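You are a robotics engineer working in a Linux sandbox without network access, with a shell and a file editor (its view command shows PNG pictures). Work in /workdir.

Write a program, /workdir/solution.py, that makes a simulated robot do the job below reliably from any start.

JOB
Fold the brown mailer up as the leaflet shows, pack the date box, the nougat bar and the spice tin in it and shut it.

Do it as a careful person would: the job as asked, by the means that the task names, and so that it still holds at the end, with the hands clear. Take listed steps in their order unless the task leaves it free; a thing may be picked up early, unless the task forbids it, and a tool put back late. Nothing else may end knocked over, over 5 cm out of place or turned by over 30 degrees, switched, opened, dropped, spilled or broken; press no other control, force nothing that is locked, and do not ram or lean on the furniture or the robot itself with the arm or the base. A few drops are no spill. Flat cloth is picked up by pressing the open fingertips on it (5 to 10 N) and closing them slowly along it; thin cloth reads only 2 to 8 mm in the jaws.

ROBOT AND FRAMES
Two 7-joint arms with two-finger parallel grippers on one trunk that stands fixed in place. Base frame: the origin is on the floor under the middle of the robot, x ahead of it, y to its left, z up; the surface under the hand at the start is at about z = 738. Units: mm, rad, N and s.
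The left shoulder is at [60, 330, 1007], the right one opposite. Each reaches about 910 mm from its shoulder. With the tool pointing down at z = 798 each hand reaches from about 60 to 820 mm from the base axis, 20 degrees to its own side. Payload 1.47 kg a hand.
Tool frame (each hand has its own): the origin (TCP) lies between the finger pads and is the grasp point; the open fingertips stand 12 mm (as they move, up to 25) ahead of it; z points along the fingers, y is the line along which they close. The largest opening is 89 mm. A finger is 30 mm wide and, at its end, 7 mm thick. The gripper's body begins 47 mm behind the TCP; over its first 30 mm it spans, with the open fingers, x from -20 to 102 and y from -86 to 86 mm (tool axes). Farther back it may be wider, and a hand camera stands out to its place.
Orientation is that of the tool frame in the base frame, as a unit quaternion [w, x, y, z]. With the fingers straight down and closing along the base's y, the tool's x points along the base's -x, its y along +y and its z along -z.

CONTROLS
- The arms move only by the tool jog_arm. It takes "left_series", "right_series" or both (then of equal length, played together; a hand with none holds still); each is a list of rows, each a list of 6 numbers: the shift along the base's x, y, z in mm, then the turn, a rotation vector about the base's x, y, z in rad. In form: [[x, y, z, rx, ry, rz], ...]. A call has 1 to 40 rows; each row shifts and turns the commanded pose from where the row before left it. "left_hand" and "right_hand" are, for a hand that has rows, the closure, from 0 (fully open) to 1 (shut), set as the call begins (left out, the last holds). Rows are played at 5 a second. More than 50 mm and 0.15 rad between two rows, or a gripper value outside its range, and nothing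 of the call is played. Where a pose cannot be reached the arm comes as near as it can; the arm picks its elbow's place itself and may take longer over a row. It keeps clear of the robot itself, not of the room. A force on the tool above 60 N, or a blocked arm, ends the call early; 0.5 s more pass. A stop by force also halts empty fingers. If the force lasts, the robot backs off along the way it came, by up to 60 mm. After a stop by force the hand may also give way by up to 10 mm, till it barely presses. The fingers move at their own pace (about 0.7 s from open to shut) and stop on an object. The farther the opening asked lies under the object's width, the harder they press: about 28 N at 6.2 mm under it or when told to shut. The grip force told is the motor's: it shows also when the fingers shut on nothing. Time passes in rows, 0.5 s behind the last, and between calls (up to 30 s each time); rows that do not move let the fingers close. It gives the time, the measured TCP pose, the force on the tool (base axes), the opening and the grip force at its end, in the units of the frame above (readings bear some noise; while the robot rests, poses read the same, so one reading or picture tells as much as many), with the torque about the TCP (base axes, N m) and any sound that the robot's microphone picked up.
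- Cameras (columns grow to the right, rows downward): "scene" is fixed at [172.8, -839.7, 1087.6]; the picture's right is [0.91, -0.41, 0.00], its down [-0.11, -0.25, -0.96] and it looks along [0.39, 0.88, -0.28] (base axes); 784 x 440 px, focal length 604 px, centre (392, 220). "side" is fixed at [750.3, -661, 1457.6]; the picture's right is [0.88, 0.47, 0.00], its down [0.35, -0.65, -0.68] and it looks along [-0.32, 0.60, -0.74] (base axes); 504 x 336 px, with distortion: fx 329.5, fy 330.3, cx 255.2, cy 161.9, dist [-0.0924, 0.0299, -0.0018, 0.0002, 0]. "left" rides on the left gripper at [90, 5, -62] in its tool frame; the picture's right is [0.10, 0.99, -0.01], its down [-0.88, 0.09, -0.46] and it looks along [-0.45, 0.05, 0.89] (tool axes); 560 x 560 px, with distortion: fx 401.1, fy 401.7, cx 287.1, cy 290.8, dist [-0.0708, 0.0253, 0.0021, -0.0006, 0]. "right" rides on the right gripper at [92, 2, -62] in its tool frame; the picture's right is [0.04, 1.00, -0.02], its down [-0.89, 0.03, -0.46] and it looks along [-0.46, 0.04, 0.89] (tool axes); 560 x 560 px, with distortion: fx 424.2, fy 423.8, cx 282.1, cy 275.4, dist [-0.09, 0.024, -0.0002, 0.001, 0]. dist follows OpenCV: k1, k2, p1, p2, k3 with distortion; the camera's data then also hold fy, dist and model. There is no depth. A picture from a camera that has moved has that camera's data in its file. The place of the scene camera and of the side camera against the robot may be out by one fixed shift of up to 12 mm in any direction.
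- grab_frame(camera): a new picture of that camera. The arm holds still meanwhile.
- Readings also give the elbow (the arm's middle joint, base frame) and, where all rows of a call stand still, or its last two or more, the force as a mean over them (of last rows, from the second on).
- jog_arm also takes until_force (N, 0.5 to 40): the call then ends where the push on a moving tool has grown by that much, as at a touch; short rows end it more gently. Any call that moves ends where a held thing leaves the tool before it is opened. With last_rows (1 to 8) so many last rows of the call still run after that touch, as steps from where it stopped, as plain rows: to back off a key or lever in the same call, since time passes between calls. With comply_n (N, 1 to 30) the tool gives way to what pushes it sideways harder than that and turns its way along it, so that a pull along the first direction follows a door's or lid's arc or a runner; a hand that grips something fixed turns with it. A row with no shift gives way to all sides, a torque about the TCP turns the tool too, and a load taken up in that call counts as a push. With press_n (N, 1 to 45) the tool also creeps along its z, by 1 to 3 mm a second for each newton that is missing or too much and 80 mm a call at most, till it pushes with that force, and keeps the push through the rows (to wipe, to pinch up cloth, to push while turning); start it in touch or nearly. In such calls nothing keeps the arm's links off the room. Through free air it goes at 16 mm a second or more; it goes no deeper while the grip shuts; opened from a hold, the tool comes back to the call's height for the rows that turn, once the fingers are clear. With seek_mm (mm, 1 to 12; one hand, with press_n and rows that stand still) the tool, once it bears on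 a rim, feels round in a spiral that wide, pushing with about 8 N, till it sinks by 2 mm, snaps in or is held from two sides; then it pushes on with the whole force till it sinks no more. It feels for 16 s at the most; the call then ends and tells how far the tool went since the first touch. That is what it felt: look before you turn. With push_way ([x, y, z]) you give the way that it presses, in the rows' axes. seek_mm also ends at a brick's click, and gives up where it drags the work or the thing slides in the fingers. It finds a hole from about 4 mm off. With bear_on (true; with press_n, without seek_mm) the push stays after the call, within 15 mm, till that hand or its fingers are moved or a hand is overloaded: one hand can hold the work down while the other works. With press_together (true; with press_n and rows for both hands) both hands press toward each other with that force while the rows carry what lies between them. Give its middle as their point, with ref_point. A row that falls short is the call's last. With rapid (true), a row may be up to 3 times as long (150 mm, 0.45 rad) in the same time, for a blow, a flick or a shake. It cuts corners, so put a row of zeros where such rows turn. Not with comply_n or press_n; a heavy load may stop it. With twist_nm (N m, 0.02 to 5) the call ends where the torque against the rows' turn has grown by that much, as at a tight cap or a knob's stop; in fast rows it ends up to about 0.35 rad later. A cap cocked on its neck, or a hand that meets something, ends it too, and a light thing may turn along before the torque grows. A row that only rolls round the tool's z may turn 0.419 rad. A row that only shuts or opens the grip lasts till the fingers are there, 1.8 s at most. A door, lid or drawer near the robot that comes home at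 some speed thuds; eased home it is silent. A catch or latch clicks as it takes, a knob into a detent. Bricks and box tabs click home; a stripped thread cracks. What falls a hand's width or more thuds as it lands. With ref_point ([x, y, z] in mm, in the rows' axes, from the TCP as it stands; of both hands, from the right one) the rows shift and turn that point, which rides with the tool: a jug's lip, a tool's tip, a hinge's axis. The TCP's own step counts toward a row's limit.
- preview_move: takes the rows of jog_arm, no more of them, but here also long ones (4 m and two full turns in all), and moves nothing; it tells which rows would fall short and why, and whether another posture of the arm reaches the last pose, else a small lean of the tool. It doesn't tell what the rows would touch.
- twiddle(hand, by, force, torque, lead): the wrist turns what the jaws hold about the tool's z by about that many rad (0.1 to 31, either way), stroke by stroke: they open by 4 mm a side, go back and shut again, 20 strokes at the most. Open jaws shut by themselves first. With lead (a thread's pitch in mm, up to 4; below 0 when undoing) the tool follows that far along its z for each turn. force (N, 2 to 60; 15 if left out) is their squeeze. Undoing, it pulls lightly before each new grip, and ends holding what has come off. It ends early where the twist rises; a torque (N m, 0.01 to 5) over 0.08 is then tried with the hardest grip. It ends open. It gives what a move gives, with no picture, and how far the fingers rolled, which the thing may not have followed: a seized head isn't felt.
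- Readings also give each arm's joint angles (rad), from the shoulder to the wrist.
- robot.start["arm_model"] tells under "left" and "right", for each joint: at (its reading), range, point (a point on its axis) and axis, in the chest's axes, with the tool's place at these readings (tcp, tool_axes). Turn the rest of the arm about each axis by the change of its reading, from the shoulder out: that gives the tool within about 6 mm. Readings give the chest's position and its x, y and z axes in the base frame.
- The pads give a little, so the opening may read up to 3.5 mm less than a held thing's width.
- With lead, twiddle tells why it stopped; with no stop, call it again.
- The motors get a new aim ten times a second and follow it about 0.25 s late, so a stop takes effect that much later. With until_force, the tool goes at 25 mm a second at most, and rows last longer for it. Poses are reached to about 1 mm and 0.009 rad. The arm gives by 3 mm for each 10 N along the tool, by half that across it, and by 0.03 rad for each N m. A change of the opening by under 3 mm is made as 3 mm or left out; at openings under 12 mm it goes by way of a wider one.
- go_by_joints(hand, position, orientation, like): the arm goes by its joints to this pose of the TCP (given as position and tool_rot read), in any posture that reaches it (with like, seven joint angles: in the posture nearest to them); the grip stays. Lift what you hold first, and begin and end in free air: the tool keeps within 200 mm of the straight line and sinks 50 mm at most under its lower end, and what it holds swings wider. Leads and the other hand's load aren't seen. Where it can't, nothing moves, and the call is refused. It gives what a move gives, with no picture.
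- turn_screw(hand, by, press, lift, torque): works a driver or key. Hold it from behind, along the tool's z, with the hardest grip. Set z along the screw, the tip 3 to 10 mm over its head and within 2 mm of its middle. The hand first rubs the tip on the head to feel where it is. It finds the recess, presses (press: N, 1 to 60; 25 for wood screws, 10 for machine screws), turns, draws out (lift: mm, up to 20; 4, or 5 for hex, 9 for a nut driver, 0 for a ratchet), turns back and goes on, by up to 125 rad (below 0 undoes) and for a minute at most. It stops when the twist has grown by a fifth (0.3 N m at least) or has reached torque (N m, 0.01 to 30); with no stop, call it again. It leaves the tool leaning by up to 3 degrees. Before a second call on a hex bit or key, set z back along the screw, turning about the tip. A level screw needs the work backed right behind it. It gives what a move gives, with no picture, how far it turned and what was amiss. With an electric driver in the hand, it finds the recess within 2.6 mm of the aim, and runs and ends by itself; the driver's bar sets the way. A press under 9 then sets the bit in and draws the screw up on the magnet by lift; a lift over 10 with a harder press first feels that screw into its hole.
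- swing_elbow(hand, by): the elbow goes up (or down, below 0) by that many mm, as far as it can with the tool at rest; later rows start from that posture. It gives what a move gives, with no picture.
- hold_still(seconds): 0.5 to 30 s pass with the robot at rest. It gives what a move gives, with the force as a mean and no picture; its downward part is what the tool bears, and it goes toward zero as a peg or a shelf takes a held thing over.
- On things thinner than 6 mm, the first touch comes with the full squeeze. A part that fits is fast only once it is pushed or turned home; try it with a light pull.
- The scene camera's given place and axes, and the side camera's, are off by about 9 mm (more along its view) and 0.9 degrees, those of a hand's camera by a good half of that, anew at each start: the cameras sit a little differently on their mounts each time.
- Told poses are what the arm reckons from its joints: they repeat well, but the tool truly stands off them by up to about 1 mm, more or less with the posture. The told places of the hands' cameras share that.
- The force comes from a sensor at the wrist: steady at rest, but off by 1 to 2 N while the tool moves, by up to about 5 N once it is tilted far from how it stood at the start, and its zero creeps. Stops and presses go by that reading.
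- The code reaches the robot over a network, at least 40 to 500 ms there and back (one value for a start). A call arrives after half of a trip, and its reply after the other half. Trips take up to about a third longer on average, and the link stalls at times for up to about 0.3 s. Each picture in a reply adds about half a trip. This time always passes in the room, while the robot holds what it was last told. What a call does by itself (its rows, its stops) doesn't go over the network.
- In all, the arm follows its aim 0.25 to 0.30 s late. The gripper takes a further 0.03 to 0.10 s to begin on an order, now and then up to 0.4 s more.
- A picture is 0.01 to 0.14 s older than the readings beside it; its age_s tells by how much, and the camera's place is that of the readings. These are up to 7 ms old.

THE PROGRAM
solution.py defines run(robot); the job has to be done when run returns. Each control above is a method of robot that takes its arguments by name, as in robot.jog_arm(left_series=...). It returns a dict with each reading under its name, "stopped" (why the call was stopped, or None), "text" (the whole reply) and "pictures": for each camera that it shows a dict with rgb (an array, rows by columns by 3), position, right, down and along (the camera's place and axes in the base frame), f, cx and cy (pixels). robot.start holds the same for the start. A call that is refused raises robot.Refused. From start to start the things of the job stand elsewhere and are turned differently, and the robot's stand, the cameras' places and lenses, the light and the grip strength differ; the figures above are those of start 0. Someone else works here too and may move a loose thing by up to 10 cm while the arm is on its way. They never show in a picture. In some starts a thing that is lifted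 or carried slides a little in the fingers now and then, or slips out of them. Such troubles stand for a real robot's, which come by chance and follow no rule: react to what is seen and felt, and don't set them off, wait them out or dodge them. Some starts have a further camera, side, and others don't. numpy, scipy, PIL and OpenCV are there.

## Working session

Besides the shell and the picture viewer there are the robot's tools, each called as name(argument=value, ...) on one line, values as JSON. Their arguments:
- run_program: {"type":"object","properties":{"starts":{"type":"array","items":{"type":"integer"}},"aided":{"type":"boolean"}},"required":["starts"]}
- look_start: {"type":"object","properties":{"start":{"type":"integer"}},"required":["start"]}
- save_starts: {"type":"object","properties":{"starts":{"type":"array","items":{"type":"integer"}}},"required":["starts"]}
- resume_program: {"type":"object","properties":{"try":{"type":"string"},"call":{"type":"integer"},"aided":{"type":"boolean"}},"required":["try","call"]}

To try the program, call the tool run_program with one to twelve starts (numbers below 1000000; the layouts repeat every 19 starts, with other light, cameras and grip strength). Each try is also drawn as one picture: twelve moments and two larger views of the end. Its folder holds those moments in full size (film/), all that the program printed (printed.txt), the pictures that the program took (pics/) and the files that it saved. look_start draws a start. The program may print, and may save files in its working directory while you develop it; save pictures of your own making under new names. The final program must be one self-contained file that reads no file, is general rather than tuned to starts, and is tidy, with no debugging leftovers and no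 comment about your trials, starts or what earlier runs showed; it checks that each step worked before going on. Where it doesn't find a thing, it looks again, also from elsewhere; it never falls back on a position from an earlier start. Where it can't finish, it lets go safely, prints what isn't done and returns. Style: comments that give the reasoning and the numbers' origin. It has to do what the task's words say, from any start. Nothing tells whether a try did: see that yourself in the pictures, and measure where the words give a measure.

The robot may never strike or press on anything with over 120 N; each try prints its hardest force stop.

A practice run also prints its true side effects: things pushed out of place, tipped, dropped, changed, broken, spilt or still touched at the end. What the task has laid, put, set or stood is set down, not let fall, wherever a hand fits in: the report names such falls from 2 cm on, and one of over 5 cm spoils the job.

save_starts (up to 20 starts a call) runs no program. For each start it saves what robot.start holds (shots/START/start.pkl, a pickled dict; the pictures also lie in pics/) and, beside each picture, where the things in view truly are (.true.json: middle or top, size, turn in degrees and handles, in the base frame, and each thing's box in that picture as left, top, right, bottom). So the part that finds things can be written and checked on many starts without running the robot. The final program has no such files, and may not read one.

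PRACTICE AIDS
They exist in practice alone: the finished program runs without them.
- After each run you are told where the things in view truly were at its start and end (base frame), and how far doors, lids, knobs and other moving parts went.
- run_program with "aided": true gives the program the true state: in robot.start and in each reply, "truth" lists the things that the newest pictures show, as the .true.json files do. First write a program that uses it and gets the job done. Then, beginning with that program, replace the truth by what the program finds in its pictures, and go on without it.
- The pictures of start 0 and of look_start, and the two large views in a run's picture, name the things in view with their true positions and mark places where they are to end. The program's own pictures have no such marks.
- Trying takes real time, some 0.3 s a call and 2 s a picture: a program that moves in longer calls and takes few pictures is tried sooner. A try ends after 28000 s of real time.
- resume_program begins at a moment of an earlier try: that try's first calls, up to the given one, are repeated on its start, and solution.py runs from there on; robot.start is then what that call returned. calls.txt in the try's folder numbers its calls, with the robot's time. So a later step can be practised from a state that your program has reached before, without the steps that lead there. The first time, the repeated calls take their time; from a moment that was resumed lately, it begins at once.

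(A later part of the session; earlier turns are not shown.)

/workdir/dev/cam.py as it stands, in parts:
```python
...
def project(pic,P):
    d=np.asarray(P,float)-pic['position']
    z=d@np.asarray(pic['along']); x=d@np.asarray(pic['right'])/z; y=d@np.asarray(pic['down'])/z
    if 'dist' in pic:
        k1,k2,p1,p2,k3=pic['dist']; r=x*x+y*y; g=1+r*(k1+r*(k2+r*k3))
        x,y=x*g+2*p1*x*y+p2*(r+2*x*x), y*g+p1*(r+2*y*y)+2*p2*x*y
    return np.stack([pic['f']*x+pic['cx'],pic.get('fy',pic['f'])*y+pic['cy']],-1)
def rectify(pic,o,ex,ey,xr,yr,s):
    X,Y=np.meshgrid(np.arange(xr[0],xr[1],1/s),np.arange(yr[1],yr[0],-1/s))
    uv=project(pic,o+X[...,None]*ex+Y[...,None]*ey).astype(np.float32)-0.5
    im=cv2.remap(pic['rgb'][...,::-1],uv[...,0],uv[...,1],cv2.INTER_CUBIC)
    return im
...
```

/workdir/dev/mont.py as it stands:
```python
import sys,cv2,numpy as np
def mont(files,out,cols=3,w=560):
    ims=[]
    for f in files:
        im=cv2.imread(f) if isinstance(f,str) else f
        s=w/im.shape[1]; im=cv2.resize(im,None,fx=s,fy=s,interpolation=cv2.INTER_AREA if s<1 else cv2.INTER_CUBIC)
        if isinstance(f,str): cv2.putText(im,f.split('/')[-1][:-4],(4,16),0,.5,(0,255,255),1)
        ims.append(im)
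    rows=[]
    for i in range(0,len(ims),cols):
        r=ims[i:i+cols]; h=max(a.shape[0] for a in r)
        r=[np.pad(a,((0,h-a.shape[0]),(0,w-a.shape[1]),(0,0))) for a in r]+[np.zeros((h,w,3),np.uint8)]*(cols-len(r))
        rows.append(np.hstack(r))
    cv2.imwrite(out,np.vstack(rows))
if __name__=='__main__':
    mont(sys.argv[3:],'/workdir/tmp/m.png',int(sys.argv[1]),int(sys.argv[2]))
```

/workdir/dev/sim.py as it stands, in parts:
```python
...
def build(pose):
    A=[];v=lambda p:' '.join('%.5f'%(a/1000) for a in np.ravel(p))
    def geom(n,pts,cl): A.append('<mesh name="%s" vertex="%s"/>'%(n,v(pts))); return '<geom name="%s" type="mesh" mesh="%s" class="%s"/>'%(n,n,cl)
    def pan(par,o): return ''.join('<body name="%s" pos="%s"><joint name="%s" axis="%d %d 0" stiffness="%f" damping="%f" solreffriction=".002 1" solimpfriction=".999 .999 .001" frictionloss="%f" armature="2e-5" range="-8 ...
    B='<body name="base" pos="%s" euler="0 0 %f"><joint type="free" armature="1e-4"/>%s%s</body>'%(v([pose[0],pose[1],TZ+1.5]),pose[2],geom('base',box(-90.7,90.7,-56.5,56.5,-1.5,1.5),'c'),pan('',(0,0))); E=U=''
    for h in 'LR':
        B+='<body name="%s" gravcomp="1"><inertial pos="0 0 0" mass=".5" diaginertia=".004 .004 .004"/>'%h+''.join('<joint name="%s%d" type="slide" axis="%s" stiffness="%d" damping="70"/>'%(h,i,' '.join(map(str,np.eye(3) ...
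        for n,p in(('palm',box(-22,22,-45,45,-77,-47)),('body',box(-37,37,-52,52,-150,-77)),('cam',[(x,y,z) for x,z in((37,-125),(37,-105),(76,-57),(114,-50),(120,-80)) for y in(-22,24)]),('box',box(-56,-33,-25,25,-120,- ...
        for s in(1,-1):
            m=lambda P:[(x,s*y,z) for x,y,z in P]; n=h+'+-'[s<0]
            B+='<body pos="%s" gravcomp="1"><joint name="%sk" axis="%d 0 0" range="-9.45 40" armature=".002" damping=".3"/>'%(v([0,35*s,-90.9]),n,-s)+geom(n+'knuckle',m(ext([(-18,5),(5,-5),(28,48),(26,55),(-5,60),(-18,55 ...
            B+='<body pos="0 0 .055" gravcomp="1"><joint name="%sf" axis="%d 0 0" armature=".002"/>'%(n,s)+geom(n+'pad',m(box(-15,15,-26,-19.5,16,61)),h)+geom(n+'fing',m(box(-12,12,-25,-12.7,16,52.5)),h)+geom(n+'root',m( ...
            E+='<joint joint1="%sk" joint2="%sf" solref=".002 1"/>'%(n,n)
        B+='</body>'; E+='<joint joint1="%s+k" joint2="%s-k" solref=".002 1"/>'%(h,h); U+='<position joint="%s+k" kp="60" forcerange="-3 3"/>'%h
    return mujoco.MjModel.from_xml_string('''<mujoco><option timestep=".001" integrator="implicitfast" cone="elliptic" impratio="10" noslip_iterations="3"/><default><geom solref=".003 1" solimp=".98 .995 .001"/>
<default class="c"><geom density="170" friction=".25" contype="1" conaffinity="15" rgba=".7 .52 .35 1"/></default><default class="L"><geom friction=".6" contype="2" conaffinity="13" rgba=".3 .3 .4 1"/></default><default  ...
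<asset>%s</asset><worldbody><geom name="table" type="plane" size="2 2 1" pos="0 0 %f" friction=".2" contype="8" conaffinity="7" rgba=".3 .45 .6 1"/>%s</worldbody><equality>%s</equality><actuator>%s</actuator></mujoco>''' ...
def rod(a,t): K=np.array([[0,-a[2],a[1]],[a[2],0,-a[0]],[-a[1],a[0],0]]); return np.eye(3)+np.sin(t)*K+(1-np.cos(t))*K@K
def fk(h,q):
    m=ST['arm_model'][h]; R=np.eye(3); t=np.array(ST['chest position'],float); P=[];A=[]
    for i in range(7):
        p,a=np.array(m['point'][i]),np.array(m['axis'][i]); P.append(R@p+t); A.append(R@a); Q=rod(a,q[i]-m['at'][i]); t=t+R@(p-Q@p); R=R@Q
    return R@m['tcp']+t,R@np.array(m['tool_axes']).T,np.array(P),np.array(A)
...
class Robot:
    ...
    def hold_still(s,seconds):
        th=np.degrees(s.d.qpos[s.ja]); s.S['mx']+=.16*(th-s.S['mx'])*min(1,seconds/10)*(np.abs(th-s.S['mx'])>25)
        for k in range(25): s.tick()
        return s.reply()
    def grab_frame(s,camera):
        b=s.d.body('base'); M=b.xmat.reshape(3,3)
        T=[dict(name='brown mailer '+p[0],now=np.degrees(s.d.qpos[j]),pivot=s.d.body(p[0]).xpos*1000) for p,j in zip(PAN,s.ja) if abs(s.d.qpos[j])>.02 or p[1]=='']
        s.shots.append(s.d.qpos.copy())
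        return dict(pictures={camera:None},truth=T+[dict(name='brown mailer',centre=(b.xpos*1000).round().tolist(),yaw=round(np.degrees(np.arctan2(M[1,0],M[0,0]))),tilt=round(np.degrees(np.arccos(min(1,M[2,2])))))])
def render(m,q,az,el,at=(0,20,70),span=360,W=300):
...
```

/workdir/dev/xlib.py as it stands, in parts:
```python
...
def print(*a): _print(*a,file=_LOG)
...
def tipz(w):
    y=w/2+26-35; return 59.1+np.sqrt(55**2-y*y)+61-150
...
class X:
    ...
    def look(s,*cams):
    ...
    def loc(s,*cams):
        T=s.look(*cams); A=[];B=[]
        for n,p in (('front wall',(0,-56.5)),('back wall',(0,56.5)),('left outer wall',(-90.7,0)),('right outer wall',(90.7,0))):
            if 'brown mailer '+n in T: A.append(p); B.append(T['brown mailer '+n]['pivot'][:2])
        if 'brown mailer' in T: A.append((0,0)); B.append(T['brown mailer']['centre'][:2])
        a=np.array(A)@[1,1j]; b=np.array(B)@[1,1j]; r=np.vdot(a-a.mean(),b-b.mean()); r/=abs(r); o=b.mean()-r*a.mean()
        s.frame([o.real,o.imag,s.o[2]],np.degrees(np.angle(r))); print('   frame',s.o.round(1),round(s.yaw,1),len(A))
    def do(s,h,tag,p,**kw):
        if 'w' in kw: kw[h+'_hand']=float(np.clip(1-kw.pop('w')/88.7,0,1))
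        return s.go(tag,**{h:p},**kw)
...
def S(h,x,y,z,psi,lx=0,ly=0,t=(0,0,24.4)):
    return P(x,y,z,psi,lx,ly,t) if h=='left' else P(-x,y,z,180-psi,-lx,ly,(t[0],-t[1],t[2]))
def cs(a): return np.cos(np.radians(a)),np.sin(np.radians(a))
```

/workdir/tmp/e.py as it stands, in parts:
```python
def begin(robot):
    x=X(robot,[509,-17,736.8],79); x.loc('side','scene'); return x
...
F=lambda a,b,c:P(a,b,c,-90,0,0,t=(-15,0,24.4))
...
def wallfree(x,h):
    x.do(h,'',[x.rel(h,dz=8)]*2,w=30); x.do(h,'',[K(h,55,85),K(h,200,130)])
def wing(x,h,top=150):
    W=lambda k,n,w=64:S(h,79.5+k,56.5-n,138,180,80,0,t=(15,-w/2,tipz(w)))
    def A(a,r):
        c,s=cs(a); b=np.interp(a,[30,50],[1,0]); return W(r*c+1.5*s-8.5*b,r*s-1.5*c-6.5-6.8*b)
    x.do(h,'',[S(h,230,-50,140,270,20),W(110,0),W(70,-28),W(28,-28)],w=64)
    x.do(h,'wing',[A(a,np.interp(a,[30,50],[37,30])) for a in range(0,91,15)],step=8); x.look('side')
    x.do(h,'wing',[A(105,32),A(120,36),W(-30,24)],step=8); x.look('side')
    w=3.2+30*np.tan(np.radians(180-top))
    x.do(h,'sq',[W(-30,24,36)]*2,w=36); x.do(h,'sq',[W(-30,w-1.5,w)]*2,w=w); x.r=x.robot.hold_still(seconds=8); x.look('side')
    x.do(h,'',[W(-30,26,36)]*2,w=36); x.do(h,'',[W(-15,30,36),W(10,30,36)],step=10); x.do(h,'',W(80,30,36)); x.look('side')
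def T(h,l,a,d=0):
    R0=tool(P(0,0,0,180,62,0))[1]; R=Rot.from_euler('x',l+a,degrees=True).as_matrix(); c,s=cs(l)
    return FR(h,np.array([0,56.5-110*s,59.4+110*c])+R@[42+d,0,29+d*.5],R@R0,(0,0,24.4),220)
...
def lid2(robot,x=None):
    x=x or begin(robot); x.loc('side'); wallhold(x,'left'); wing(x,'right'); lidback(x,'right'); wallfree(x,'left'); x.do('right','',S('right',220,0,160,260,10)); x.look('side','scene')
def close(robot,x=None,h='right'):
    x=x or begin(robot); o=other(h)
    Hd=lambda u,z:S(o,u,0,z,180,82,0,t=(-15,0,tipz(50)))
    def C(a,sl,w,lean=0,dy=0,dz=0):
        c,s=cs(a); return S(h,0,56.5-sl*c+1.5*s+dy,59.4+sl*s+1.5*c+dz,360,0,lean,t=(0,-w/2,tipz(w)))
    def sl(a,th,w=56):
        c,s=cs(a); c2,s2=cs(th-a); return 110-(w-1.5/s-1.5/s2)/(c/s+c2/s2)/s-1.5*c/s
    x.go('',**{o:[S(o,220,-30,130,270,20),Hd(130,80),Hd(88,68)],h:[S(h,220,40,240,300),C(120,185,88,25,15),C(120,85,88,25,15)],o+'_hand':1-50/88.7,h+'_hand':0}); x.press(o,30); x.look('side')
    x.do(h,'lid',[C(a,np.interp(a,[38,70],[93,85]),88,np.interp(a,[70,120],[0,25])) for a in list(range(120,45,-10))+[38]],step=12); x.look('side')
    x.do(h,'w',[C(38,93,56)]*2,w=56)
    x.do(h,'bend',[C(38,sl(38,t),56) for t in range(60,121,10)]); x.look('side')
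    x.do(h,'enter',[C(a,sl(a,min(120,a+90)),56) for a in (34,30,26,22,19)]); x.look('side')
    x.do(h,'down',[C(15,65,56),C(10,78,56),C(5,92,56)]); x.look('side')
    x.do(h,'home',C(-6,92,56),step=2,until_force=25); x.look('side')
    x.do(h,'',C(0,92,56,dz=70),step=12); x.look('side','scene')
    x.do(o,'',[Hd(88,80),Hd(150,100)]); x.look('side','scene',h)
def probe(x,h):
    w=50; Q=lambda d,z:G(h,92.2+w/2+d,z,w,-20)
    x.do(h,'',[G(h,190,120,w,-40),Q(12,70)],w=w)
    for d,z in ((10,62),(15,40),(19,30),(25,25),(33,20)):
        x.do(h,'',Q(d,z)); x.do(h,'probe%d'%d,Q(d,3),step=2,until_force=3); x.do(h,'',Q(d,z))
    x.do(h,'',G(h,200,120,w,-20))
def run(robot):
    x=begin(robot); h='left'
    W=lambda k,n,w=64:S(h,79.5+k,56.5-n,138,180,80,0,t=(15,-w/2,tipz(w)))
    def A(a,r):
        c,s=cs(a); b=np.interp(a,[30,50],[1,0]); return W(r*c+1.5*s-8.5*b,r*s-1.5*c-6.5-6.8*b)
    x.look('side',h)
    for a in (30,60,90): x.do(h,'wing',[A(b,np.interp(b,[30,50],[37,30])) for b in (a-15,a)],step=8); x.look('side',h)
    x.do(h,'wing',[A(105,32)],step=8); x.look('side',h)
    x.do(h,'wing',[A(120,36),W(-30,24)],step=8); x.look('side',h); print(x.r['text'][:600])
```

View /workdir/tmp/m.png

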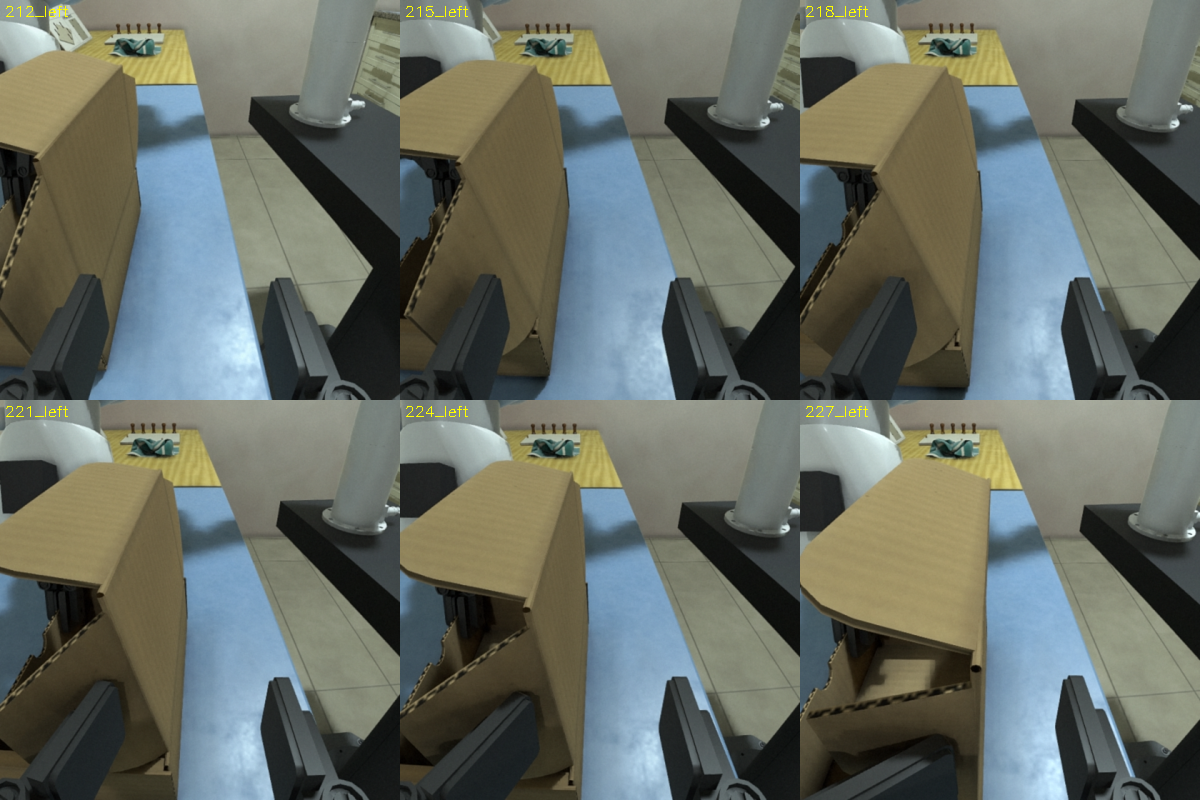

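```bash
cd /workdir
python - <<'E'
s=open('/workdir/dev/sim.py').read()
s=s.replace("""E+='<joint joint1="%sk" joint2="%sf" solref=".002 1"/>'%(n,n)""","""TN+='<fixed range="0 1.2" solreflimit=".002 1" stiffness=".14" springlength="-.8" damping=".02"><joint joint="%sk" coef="-1"/><joint joint="%sf" coef="1"/></fixed>'%(n,n)""")
s=s.replace("E=U=''","E=U=TN=''").replace("<actuator>%s</actuator></mujoco>'''%(''.join(A),TZ/1000,B,E,U))","<actuator>%s</actuator><tendon>%s</tendon></mujoco>'''%(''.join(A),TZ/1000,B,E,U,TN))")
open('/workdir/dev/sim.py','w').write(s)
s=open('/workdir/tmp/e23.py').read()
a=s.index('def wing'); b=s.index('def T(h')
s=s[:a]+'''def wing(x,h,top=150,first=True):
    W=lambda k,n,w=0:S(h,79.5+k,56.5-n,135,180,80,0,t=(15,-w/2,tipz(w)))
    def A(a,r):
        c,s=cs(a); b=np.interp(a,[30,50],[1,0]); return W(r*c+1.5*s-8.5*b,r*s-1.5*c-np.interp(a,[80,100],[6.5,-6.5])-6.8*b+np.interp(a,[0,20,90],[0,7,0]))
    x.do(h,'',[S(h,230,-50,140,270,20),W(110,0),W(70,-28)]*first+[W(30,-28)],w=0)
    x.do(h,'wing',[A(a,np.interp(a,[30,50,80,100],[40,36,40,30])) for a in range(0,136,15)],step=8); x.look('side',h)
    x.do(h,'',[A(110,32),W(30,36)],step=12); x.do(h,'',[W(30,36,56)]*2,w=56); x.look('side')
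    x.do(h,'wing',[W(10,36,56),W(-12,35,56),W(-30,27,56)],step=8); x.look('side',h)
    w=3.2+30*np.tan(np.radians(180-top))
    x.do(h,'sq',[W(-30,27,36)]*2,w=36); x.do(h,'sq',[W(-30,w-1.5,w)]*2,w=w); x.r=x.robot.hold_still(seconds=8); x.look('side',h)
    x.do(h,'',[W(-30,26,36)]*2,w=36); x.do(h,'',[W(-15,30,36),W(10,30,36)],step=10); x.do(h,'',W(80,30,36)); x.look('side',h)
'''+s[b:]
s=s.replace("""    x.do(h,'home',C(-6,92,56),step=2,until_force=25); x.look('side')
    x.do(h,'',C(0,92,56,dz=70),step=12)""","""    for w in (38,20,0): x.do(h,'gather',C(4,92,w),w=w,step=4)
    x.do(h,'home',C(-5,92,0),step=2,until_force=25); x.look('side')
    x.do(h,'',C(0,92,0,dz=70),step=12)""")
s=s[:s.index('def probe')]+'''def run(robot):
    x=begin(robot); wing(x,'left',first=False); x.do('left','',S('left',220,-40,140,260,20)); wallfree(x,'right'); lid2(robot,x); x.loc('side'); close(robot,x)
'''
open('/workdir/tmp/e.py','w').write(s)
s=open('/workdir/dev/xlib.py').read()
open('/workdir/dev/xlib.py','w').write(s)
E
dev/ls lid1 --load s5 | dev/lf | tail -18
```

```text
   angles L=-6 TF=122 [([504.0, -15.0, 738.0], 77, 0)]
back t206 L[42.2 28.8 177.1]F[0.4 0.5 0.4]w2.7  L+pad/TF:13 L-pad/TF:16
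 t207 L[42.0 28.5 176.9]w20.0  L+pad/TF:8 L-pad/TF:8
   angles TF=73 [([505.0, -15.0, 738.0], 77, 0)]
wing t220 L[61.8 27.5 135.0]F[3.8 -0.3 -0.0]  L-fing/RLW:3 Rbody/TF:2 L+pad/RLW:7 L-pad/RLW:3
   angles RLW=126 TF=69 [([504.0, -17.0, 738.0], 78, 0)]
 t222 L[109.5 20.5 135.0]  L+pad/RLW:3 L-pad/RLW:1
   angles RLW=67 TF=69 [([505.0, -16.0, 738.0], 77, 0)]
wing t225 L[51.2 29.0 135.2]F[2.6 -0.7 0.4]w56.1  L-pad/RLW:3
   angles L=-2 RLW=134 TF=69 [([504.0, -16.0, 738.0], 78, 0)]
sq t226 L[50.8 29.3 135.1]F[2.0 -0.2 0.2]w36.1  L-pad/RLW:3 L+pad/lid:1
sq t227 L[50.9 38.2 135.1]F[2.2 1.2 0.4]w21.0  L+pad/lid:7 L-pad/RLW:4
   angles L=2 RLW=148 TF=69 [([505.0, -16.0, 738.0], 77, 0)]
 t229 L[50.4 30.2 135.1]F[1.4 -0.4 0.2]w36.1  L-pad/RLW:2
 t230 L[89.5 26.5 135.0]w36.0  L-pad/RLW:1 L+pad/lid:2
   angles RLW=94 TF=69 [([505.0, -16.0, 738.0], 77, 0)]
 t236 R[-48.0 -56.5 33.6]w30.0  R+pad/FW:7 R-pad/FW:7
```

resume_program(try="023_start3", call=169, aided=true)

```text
start 3: the program ran to its end; ended at 557 s after 90 calls; force stops 0; side effects: none; picture: runs/025_start3/film.png
truly, at the start (base frame, mm): brown mailer middle [509.0, -17.0, 738.0], turned 79.0 degrees; date box middle [660.0, -304.0, 746.0], turned -171.0 degrees; brown mailer inside top [505.0, -17.0, 740.0], turned 79.0 degrees; nougat bar middle [598.0, 266.0, 745.0], turned 155.0 degrees; spice tin middle [515.0, -311.0, 746.0], turned -100.0 degrees; brown mailer right back ear middle [449.0, 109.0, 738.0], turned to 0.0 degrees (shut 90.0, open 0.0); brown mailer left inner wall middle [473.0, -198.0, 738.0], turned to 0.0 degrees (shut 90.0, open 0.0); brown mailer right outer wall middle [533.0, 100.0, 738.0], turned to -0.0 degrees (shut 90.0, open 0.0); brown mailer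 left wall top middle [479.0, -167.0, 738.0], turned to 0.0 degrees (shut 90.0, open 0.0); brown mailer right lid wing middle [362.0, 115.0, 738.0], turned to 0.0 degrees (shut 90.0, open 0.0); brown mailer right wall top middle [539.0, 132.0, 738.0], turned to 0.0 degrees (shut 90.0, open 0.0); brown mailer back wall middle [425.0, 0.0, 738.0], turned to -0.0 degrees (shut 90.0, open 0.0); brown mailer right inner wall middle [545.0, 163.0, 738.0], turned to 0.0 degrees (shut 90.0, open 0.0); brown mailer left outer wall middle [485.0, -135.0, 738.0], turned to -0.0 degrees (shut 90.0, open 0.0); brown mailer lid middle [343.0, 16.0, 738.0], turned to -0.0 degrees (shut 90.0, open 0.0); brown mailer left back ear middle [404.0, -111.0, 738.0], turned to 0.0 degrees (shut 90.0, open 0.0)
truly, at the end (base frame, mm): brown mailer middle [519.0, -20.0, 738.0], turned 78.0 degrees; date box middle [660.0, -304.0, 746.0], turned -171.0 degrees; brown mailer inside top [515.0, -19.0, 740.0], turned 78.0 degrees; nougat bar middle [598.0, 266.0, 745.0], turned 155.0 degrees; spice tin middle [515.0, -311.0, 746.0], turned -100.0 degrees; brown mailer right wall top middle [536.0, 66.0, 796.0], turned to 91.1 degrees (shut 90.0, open 0.0); brown mailer lid middle [519.0, -20.0, 794.0], turned to 91.2 degrees (shut 90.0, open 0.0); brown mailer right outer wall middle [537.0, 70.0, 768.0], turned to 89.5 degrees (shut 90.0, open 0.0); brown mailer right lid wing middle [535.0, 59.0, 773.0], turned to 88.4 degrees (shut 90.0, open 0.0); brown mailer right inner wall middle [536.0, 63.0, 768.0], turned to 88.7 degrees (shut 90.0, open 0.0); brown mailer right front ear middle [568.0, 60.0, 766.0], turned to 89.5 degrees (shut 90.0, open 0.0); brown mailer front wall middle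 [575.0, -31.0, 767.0], turned to 89.3 degrees (shut 90.0, open 0.0); brown mailer tuck flap middle [572.0, -30.0, 766.0], turned to 88.3 degrees (shut 90.0, open 0.0); brown mailer left wall top middle [501.0, -106.0, 796.0], turned to 92.6 degrees (shut 90.0, open 0.0); brown mailer left lid wing middle [503.0, -98.0, 773.0], turned to 88.9 degrees (shut 90.0, open 0.0); brown mailer left front ear middle [533.0, -112.0, 766.0], turned to 89.5 degrees (shut 90.0, open 0.0)
truly, parts that move: brown mailer right back ear turns from 90 (shut) to 0 (open) degrees: 0 at the start, 0 to 89.5 on the way, 89.5 at the end; brown mailer left inner wall turns from 90 (shut) to 0 (open) degrees: 0 at the start, 0 to 86.7 on the way, 86.7 at the end; brown mailer right outer wall turns from 90 (shut) to 0 (open) degrees: -0 at the start, -0 to 90.5 on the way, 89.5 at the end; brown mailer left wall top turns from 90 (shut) to 0 (open) degrees: 0 at the start, 0 to 92.6 on the way, 92.6 at the end; brown mailer right lid wing turns from 90 (shut) to 0 (open) degrees: 0 at the start, 0 to 148.1 on the way, 88.4 at the end; brown mailer right wall top turns from 90 (shut) to 0 (open) degrees: 0 at the start, 0 to 91.1 on the way, 91.1 at the end; brown mailer back wall turns from 90 (shut) to 0 (open) degrees: -0 at the start, -0 to 91.3 on the way, 91.1 at the end; brown mailer right inner wall turns from 90 (shut) to 0 (open) degrees: 0 at the start, 0 to 91.3 on the way, 88.7 at the end
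```

```bash
cd /workdir && dev/lg 400 | dev/lf | cut -c1-200; d=$(ls -d runs/* | tail -1); python dev/mont.py 4 340 $d/pics/*left.png $(ls $d/pics/*scene.png | tail -3) $(ls $d/pics/*right.png | tail -1)
```

```text
17:37
runs/025_start3
   angles [([514.0, -18.0, 739.0], 78.0, 0)]
   frame [514.3 -17.8 736.8] 78.3 4
wing t400 L[59.3 27.0 135.6]F[1.8 -1.0 0.7] 
   angles L=-1 RLW=130 TF=73 [([515.0, -18.0, 739.0], 78.0, 0)]
   angles L=-1 RLW=70 [([515.0, -18.0, 739.0], 78.0, 0)]
wing t408 L[49.7 29.3 135.0]F[0.9 -0.9 0.4]w56.4 
   angles L=-1 RLW=137 TF=73 [([515.0, -18.0, 739.0], 78.0, 0)]
sq t410 L[50.6 29.0 134.5]F[0.8 -0.4 -0.3]w36.5 
sq t411 L[48.9 37.9 135.6]F[1.2 -0.4 0.4]w21.7 
   angles L=-1 RLW=148 TF=73 [([515.0, -18.0, 739.0], 78.0, 0)]
   angles L=-1 RLW=88 [([515.0, -18.0, 739.0], 78.0, 0)]
   angles RLW=88 [([515.0, -18.0, 738.0], 78.0, 0)]
   frame [515.  -18.  736.8] 78.6 3
grab t443 L[48.1 -56.4 32.5]F[0.1 -0.3 0.5]w2.9 
press t445 L[48.0 -57.9 32.6]F[3.1 8.8 20.8]w3.2 
wing t457 R[-60.1 26.1 136.0]F[-2.0 -0.4 0.4] 
   angles LLW=132 L=-1 TF=73 [([517.0, -18.0, 739.0], 78.0, 0)]
   angles LLW=70 RLW=88 [([518.0, -18.0, 739.0], 78.0, 0)]
wing t465 R[-49.6 29.6 136.1]F[-1.6 -0.6 0.9]w56.4 
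   angles LLW=140 L=-1 RLW=88 TF=73 [([518.0, -19.0, 739.0], 78.0, 0)]
sq t468 R[-48.8 29.0 135.4]F[-0.8 -0.6 1.3]w36.5 
sq t469 R[-48.2 37.1 135.3]F[-0.6 -0.0 0.9]w21.7 
   angles LLW=148 L=-1 RLW=88 TF=73 [([518.0, -19.0, 739.0], 78.0, 0)]
   angles LLW=88 L=-1 RLW=88 [([518.0, -19.0, 739.0], 78.0, 0)]
pinch t491 R[-41.9 29.2 178.8]F[2.7 -0.9 0.8]w3.2 
tf t494 R[-41.9 144.1 145.1]F[3.7 -2.1 1.7]w3.2 
   angles LLW=88 L=-55 TF=73 [([518.0, -19.0, 738.0], 78.0, 0)]
back t501 R[-42.9 96.7 173.3]F[-0.2 -2.3 -2.3]w3.2 
   angles LLW=88 RLW=88 [([519.0, -20.0, 739.0], 78.0, 0)]
   angles LLW=88 RLW=88 [([518.0, -19.0, 738.0], 78.0, 0)]
   angles LLW=88 RLW=88 [([518.0, -19.0, 738.0], 78.0, 0)]
   frame [518.4 -19.1 736.8] 78.2 4
press t525 L[86.2 -0.7 60.8]F[4.2 5.3 30.3]w51.7 
   angles LLW=88 L=-30 RLW=88 TF=73 [([518.0, -19.0, 738.0], 78.0, 0)]
lid t530 R[-0.2 -14.9 118.3]F[-0.3 1.8 -0.2]w88.7 
   angles LLW=88 L=49 RLW=89 TF=73 [([519.0, -19.0, 738.0], 78.0, 0)]
w t532 R[0.2 -15.0 119.2]F[0.3 0.9 0.5]w56.4 
bend t534 R[-0.9 17.5 90.6]F[-0.7 -2.8 2.2]w56.8 
   angles LLW=88 L=51 RLW=89 TF=118 [([519.0, -19.0, 738.0], 78.0, 0)]
enter t537 R[-0.7 10.0 78.8]F[-3.3 2.8 5.8]w58.3 
   angles LLW=88 L=65 RLW=89 TF=112 [([519.0, -19.0, 738.0], 78.0, 0)]
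down t540 L[86.0 -1.1 61.0]F[3.8 5.7 30.9]w51.7 R[-0.4 -27.3 71.5]F[-0.6 0.3 0.4]w55.3 : the held thing left the tool
down t541 R[0.8 -34.0 69.7]F[-0.2 0.6 1.7]w55.7 
   angles LLW=89 L=83 RLW=88 TF=96 [([519.0, -20.0, 738.0], 78.0, 0)]
gather t543 R[0.5 -35.5 67.1]F[-0.7 -0.8 0.8]w38.4 
gather t544 R[0.1 -33.9 67.3]F[-0.1 -0.4 -0.2]w20.3 
gather t546 R[-0.2 -36.0 67.6]F[-0.0 -0.4 -0.2] 
home t548 R[0.2 -36.6 56.7]F[-1.8 0.5 6.6] 
   angles LLW=89 L=91 RLW=88 TF=88 [([519.0, -20.0, 738.0], 78.0, 0)]
   angles LLW=89 L=91 RLW=88 TF=88 [([519.0, -20.0, 738.0], 78.0, 0)]
   angles LLW=89 L=91 RLW=88 TF=88 [([519.0, -20.0, 738.0], 78.0, 0)]
```

View /workdir/tmp/m.png

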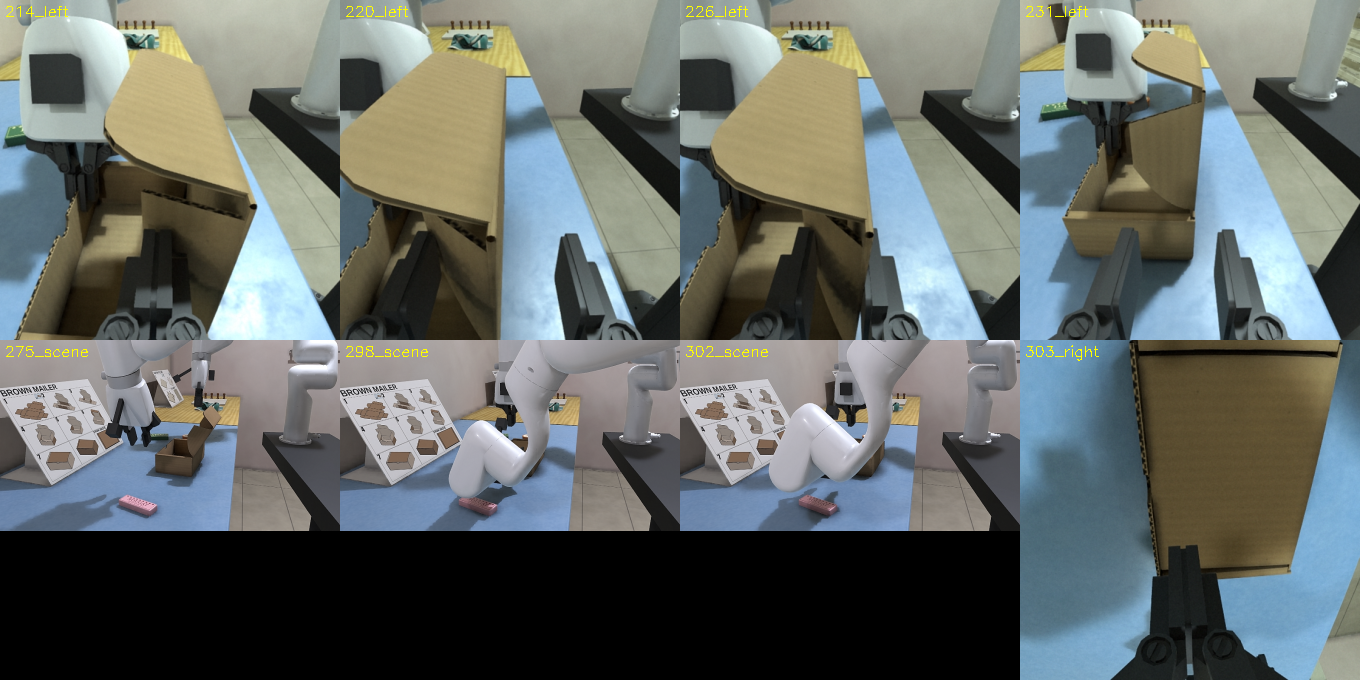

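```bash
cd /workdir && cp tmp/e.py tmp/e25.py
python - <<'E'
import pickle,json,glob,numpy as np,cv2,sys
sys.path.insert(0,'dev'); from cam import *; from mont import mont
ims=[];TR={}
for i in range(19):
    s=pickle.load(open(f'shots/{i}/start.pkl','rb')); T={}
    for f in glob.glob(f'shots/{i}/pics/*.true.json'):
        j=json.load(open(f)); j=[v for v in j.values() if isinstance(v,list)][0] if isinstance(j,dict) else j
        for t in j: T[t['name']]=t
    TR[i]=T
    m=T['brown mailer']; z=m['centre'][2]-1.5
    o=''
    for n in('date box','nougat bar','spice tin'):
        t=T[n]; c=t['centre']; o+=' | %d,%d r%d h%d t%d'%(c[0],c[1],np.hypot(c[0]-60,abs(c[1])-330),2*(c[2]-z),t['tilt'])
    print(i,[int(v) for v in m['centre']],int(m['yaw']),o,'j7 %.1f %.1f'%(s['left_joint angles'][6],s['right_joint angles'][6]),'j3 %.1f %.1f'%(s['left_joint angles'][2],s['right_joint angles'][2]))
    im=rectify(s['pictures']['side'],np.array([0,0,z]),np.array([0,-1.,0]),np.array([1.,0,0]),(-700,700),(150,1100),.22)
    q=lambda x,y:(int((700-y)*.22),int((1100-x)*.22))
    cv2.circle(im,q(461,0),int(235*.22),(0,0,255),1)
    for n in('date box','nougat bar','spice tin'): cv2.circle(im,q(*T[n]['centre'][:2]),3,(0,255,255),-1)
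    cv2.putText(im,str(i),(4,16),0,.6,(0,255,255),2); ims.append(im)
pickle.dump(TR,open('tmp/truth.pkl','wb'))
mont(ims,'tmp/m.png',5,308); print(T['date box']); print(s['arm_model']['left']['range'])
E
```

```text
0 [526, -83, 740] 13  | 646,200 r600 h17 t0 | 544,-395 r488 h17 t0 | 423,-280 r366 h19 t0 j7 -2.6 -2.7 j3 -0.1 -1.1
1 [469, 206, 747] -30  | 834,-16 r835 h17 t0 | 423,543 r420 h17 t0 | 584,-13 r612 h17 t0 j7 2.6 -2.4 j3 0.8 0.1
2 [453, -156, 736] -68  | 678,-286 r619 h19 t0 | 700,283 r641 h17 t0 | 420,-398 r366 h19 t0 j7 -2.5 -2.5 j3 -0.1 -0.9
3 [509, -17, 738] 79  | 660,-304 r600 h19 t0 | 598,266 r541 h17 t0 | 515,-311 r455 h19 t0 j7 -2.6 -2.4 j3 0.0 -1.1
4 [518, 61, 749] -102  | 731,378 r672 h19 t0 | 651,-246 r596 h19 t0 | 463,-223 r416 h19 t0 j7 -2.6 -2.6 j3 -0.9 -0.6
5 [557, -170, 741] 107  | 741,158 r702 h19 t0 | 605,-447 r557 h17 t0 | 380,-446 r340 h19 t0 j7 -2.4 2.6 j3 0.2 0.6
6 [457, -199, 734] -104  | 783,-395 r725 h17 t0 | 568,219 r519 h17 t0 | 551,-430 r501 h19 t0 j7 -2.4 2.6 j3 0.2 0.8
7 [487, 98, 736] -167  | 582,-391 r525 h19 t0 | 539,413 r486 h17 t0 | 472,-254 r418 h19 t0 j7 -2.5 -2.6 j3 -0.7 -0.6
8 [482, -111, 735] -39  | 416,316 r356 h19 t0 | 715,-334 r655 h17 t0 | 360,-269 r306 h19 t0 j7 -2.6 -2.5 j3 0.1 -1.1
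9 [534, 62, 745] -148  | 629,-299 r569 h17 t0 | 401,281 r344 h17 t0 | 453,-292 r394 h17 t0 j7 -2.7 -2.6 j3 -0.2 1.2
10 [449, -32, 744] 169  | 589,-384 r531 h17 t0 | 487,230 r438 h17 t0 | 440,-409 r388 h19 t0 j7 -2.6 -2.5 j3 0.1 -1.1
11 [479, 86, 740] -98  | 677,269 r620 h17 t0 | 535,-165 r502 h17 t0 | 422,-286 r364 h17 t0 j7 -2.5 -2.5 j3 -0.7 -1.5
12 [449, 134, 746] -53  | 570,-274 r513 h17 t0 | 515,407 r461 h17 t0 | 489,-147 r466 h17 t0 j7 -2.5 -2.4 j3 -0.7 -0.3
13 [600, 165, 745] 168  | 757,-125 r726 h17 t0 | 550,461 r507 h17 t0 | 602,-245 r548 h17 t0 j7 -2.5 2.4 j3 -1.0 0.5
14 [456, -60, 751] 12  | 467,-348 r407 h17 t0 | 509,308 r449 h15 t0 | 317,-236 r273 h17 t0 j7 -2.5 -2.5 j3 -0.1 -0.6
15 [510, -46, 748] -64  | 406,309 r346 h19 t0 | 736,-181 r692 h17 t0 | 538,-383 r480 h19 t0 j7 -2.6 -2.5 j3 -0.4 -0.6
16 [548, -117, 739] 22  | 401,227 r356 h19 t0 | 719,-332 r659 h17 t0 | 439,-344 r379 h19 t0 j7 -2.4 2.8 j3 0.1 0.8
17 [603, -1, 741] 118  | 678,-285 r619 h19 t0 | 632,299 r572 h17 t0 | 572,-286 r513 h19 t0 j7 -2.5 -2.4 j3 -0.7 -1.1
18 [476, -28, 750] -84  | 698,354 r638 h19 t0 | 491,-304 r431 h17 t0 | 816,-224 r763 h17 t0 j7 -2.5 -2.3 j3 -0.7 -0.9
{'name': 'date box', 'centre': [698.0, 354.0, 758.0], 'size': [115.0, 46.0, 18.0], 'yaw': -34.0, 'tilt': 0, 'foot_top_z': [749.0, 767.0], 'box': [365, 330, 470, 417]}
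[[-3.05433, 3.05433], [-2.02458, 2.05949], [-3.05433, 3.05433], [-0.05236, 3.15905], [-3.05433, 3.05433], [-1.65806, 3.10669], [-3.05433, 3.05433]]
```

View /workdir/tmp/m.png

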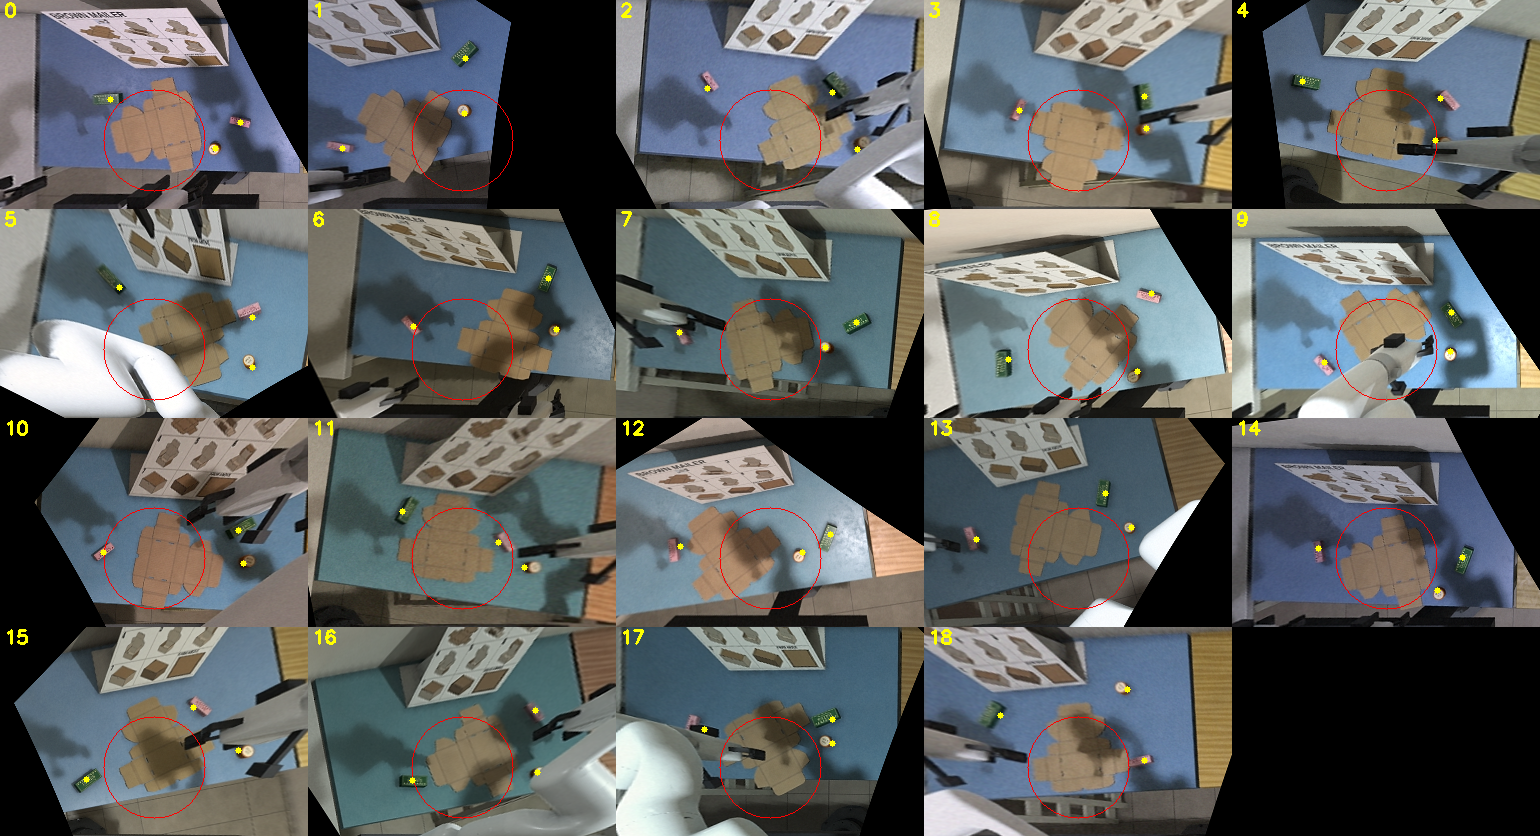

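```bash
cd /workdir && python - <<'E'
import pickle,json,glob,numpy as np,cv2,sys
sys.path.insert(0,'dev'); from cam import *; from mont import mont
TR=pickle.load(open('tmp/truth.pkl','rb')); crops=[]; hs=[]
rows={}
for i in range(19):
    s=pickle.load(open(f'shots/{i}/start.pkl','rb')); T=TR[i]
    for c in('left','right'):
        p=s['pictures'][c]; I=cv2.GaussianBlur(p['rgb'].astype(np.float32),(0,0),1); L=np.log(I+6); a=L[...,0]-L[...,2]; g=L[...,1]-(L[...,0]+L[...,2])/2; v=L.mean(2)
        tb=(a<-.25)&(I[...,2]>40); F=np.dstack([a,g,v]); t0=np.median(F[tb],0); rows.setdefault('table',[]).append(t0)
        j=json.load(open(glob.glob(f'shots/{i}/pics/*{c}.true.json')[0])); j=[v for v in j.values() if isinstance(v,list)][0]
        for t in j:
            if t['name'] in('brown mailer','date box','nougat bar','spice tin'):
                P=np.array(t['centre'])+np.c_[np.random.uniform(-14,14,(200,2)),np.full(200,9 if 'mailer' not in t['name'] else 0)]; uv=project(p,P).astype(int)
                if uv.min()>0 and uv.max()<559:
                    rows.setdefault(t['name'],[]).append(np.median(F[uv[:,1],uv[:,0]],0)-[0,0,t0[2]])
                    if 'mailer' not in t['name']: crops.append(cv2.getRectSubPix(p['rgb'][...,::-1].copy(),(170,170),tuple(map(float,uv.mean(0)))))
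        if c=='left': hs.append(p['rgb'][...,::-1].copy())
for k,v in rows.items(): print(k,len(v),np.percentile(v,[0,15,50,85,100],axis=0).T.round(2).tolist())
mont(crops[:29]+hs,'tmp/m.png',8,170)
E
```

```text
table 38 [[-0.57, -0.49, -0.41, -0.3, -0.26], [-0.1, -0.02, 0.03, 0.11, 0.15], [4.47, 4.67, 4.81, 4.99, 5.1]]
brown mailer 29 [[0.23, 0.32, 0.42, 0.48, 0.6], [0.01, 0.02, 0.07, 0.12, 0.15], [-0.77, -0.25, 0.02, 0.17, 0.28]]
date box 19 [[-0.39, -0.0, 0.1, 0.17, 0.21], [0.02, 0.19, 0.25, 0.33, 0.4], [-0.81, -0.64, -0.34, -0.14, -0.05]]
nougat bar 19 [[0.14, 0.15, 0.23, 0.29, 0.32], [-0.24, -0.18, -0.16, -0.1, -0.08], [-0.29, -0.14, 0.09, 0.27, 0.37]]
spice tin 16 [[0.0, 0.15, 0.22, 0.28, 0.42], [-0.02, 0.02, 0.06, 0.11, 0.13], [-0.29, -0.22, 0.36, 0.55, 0.75]]
```

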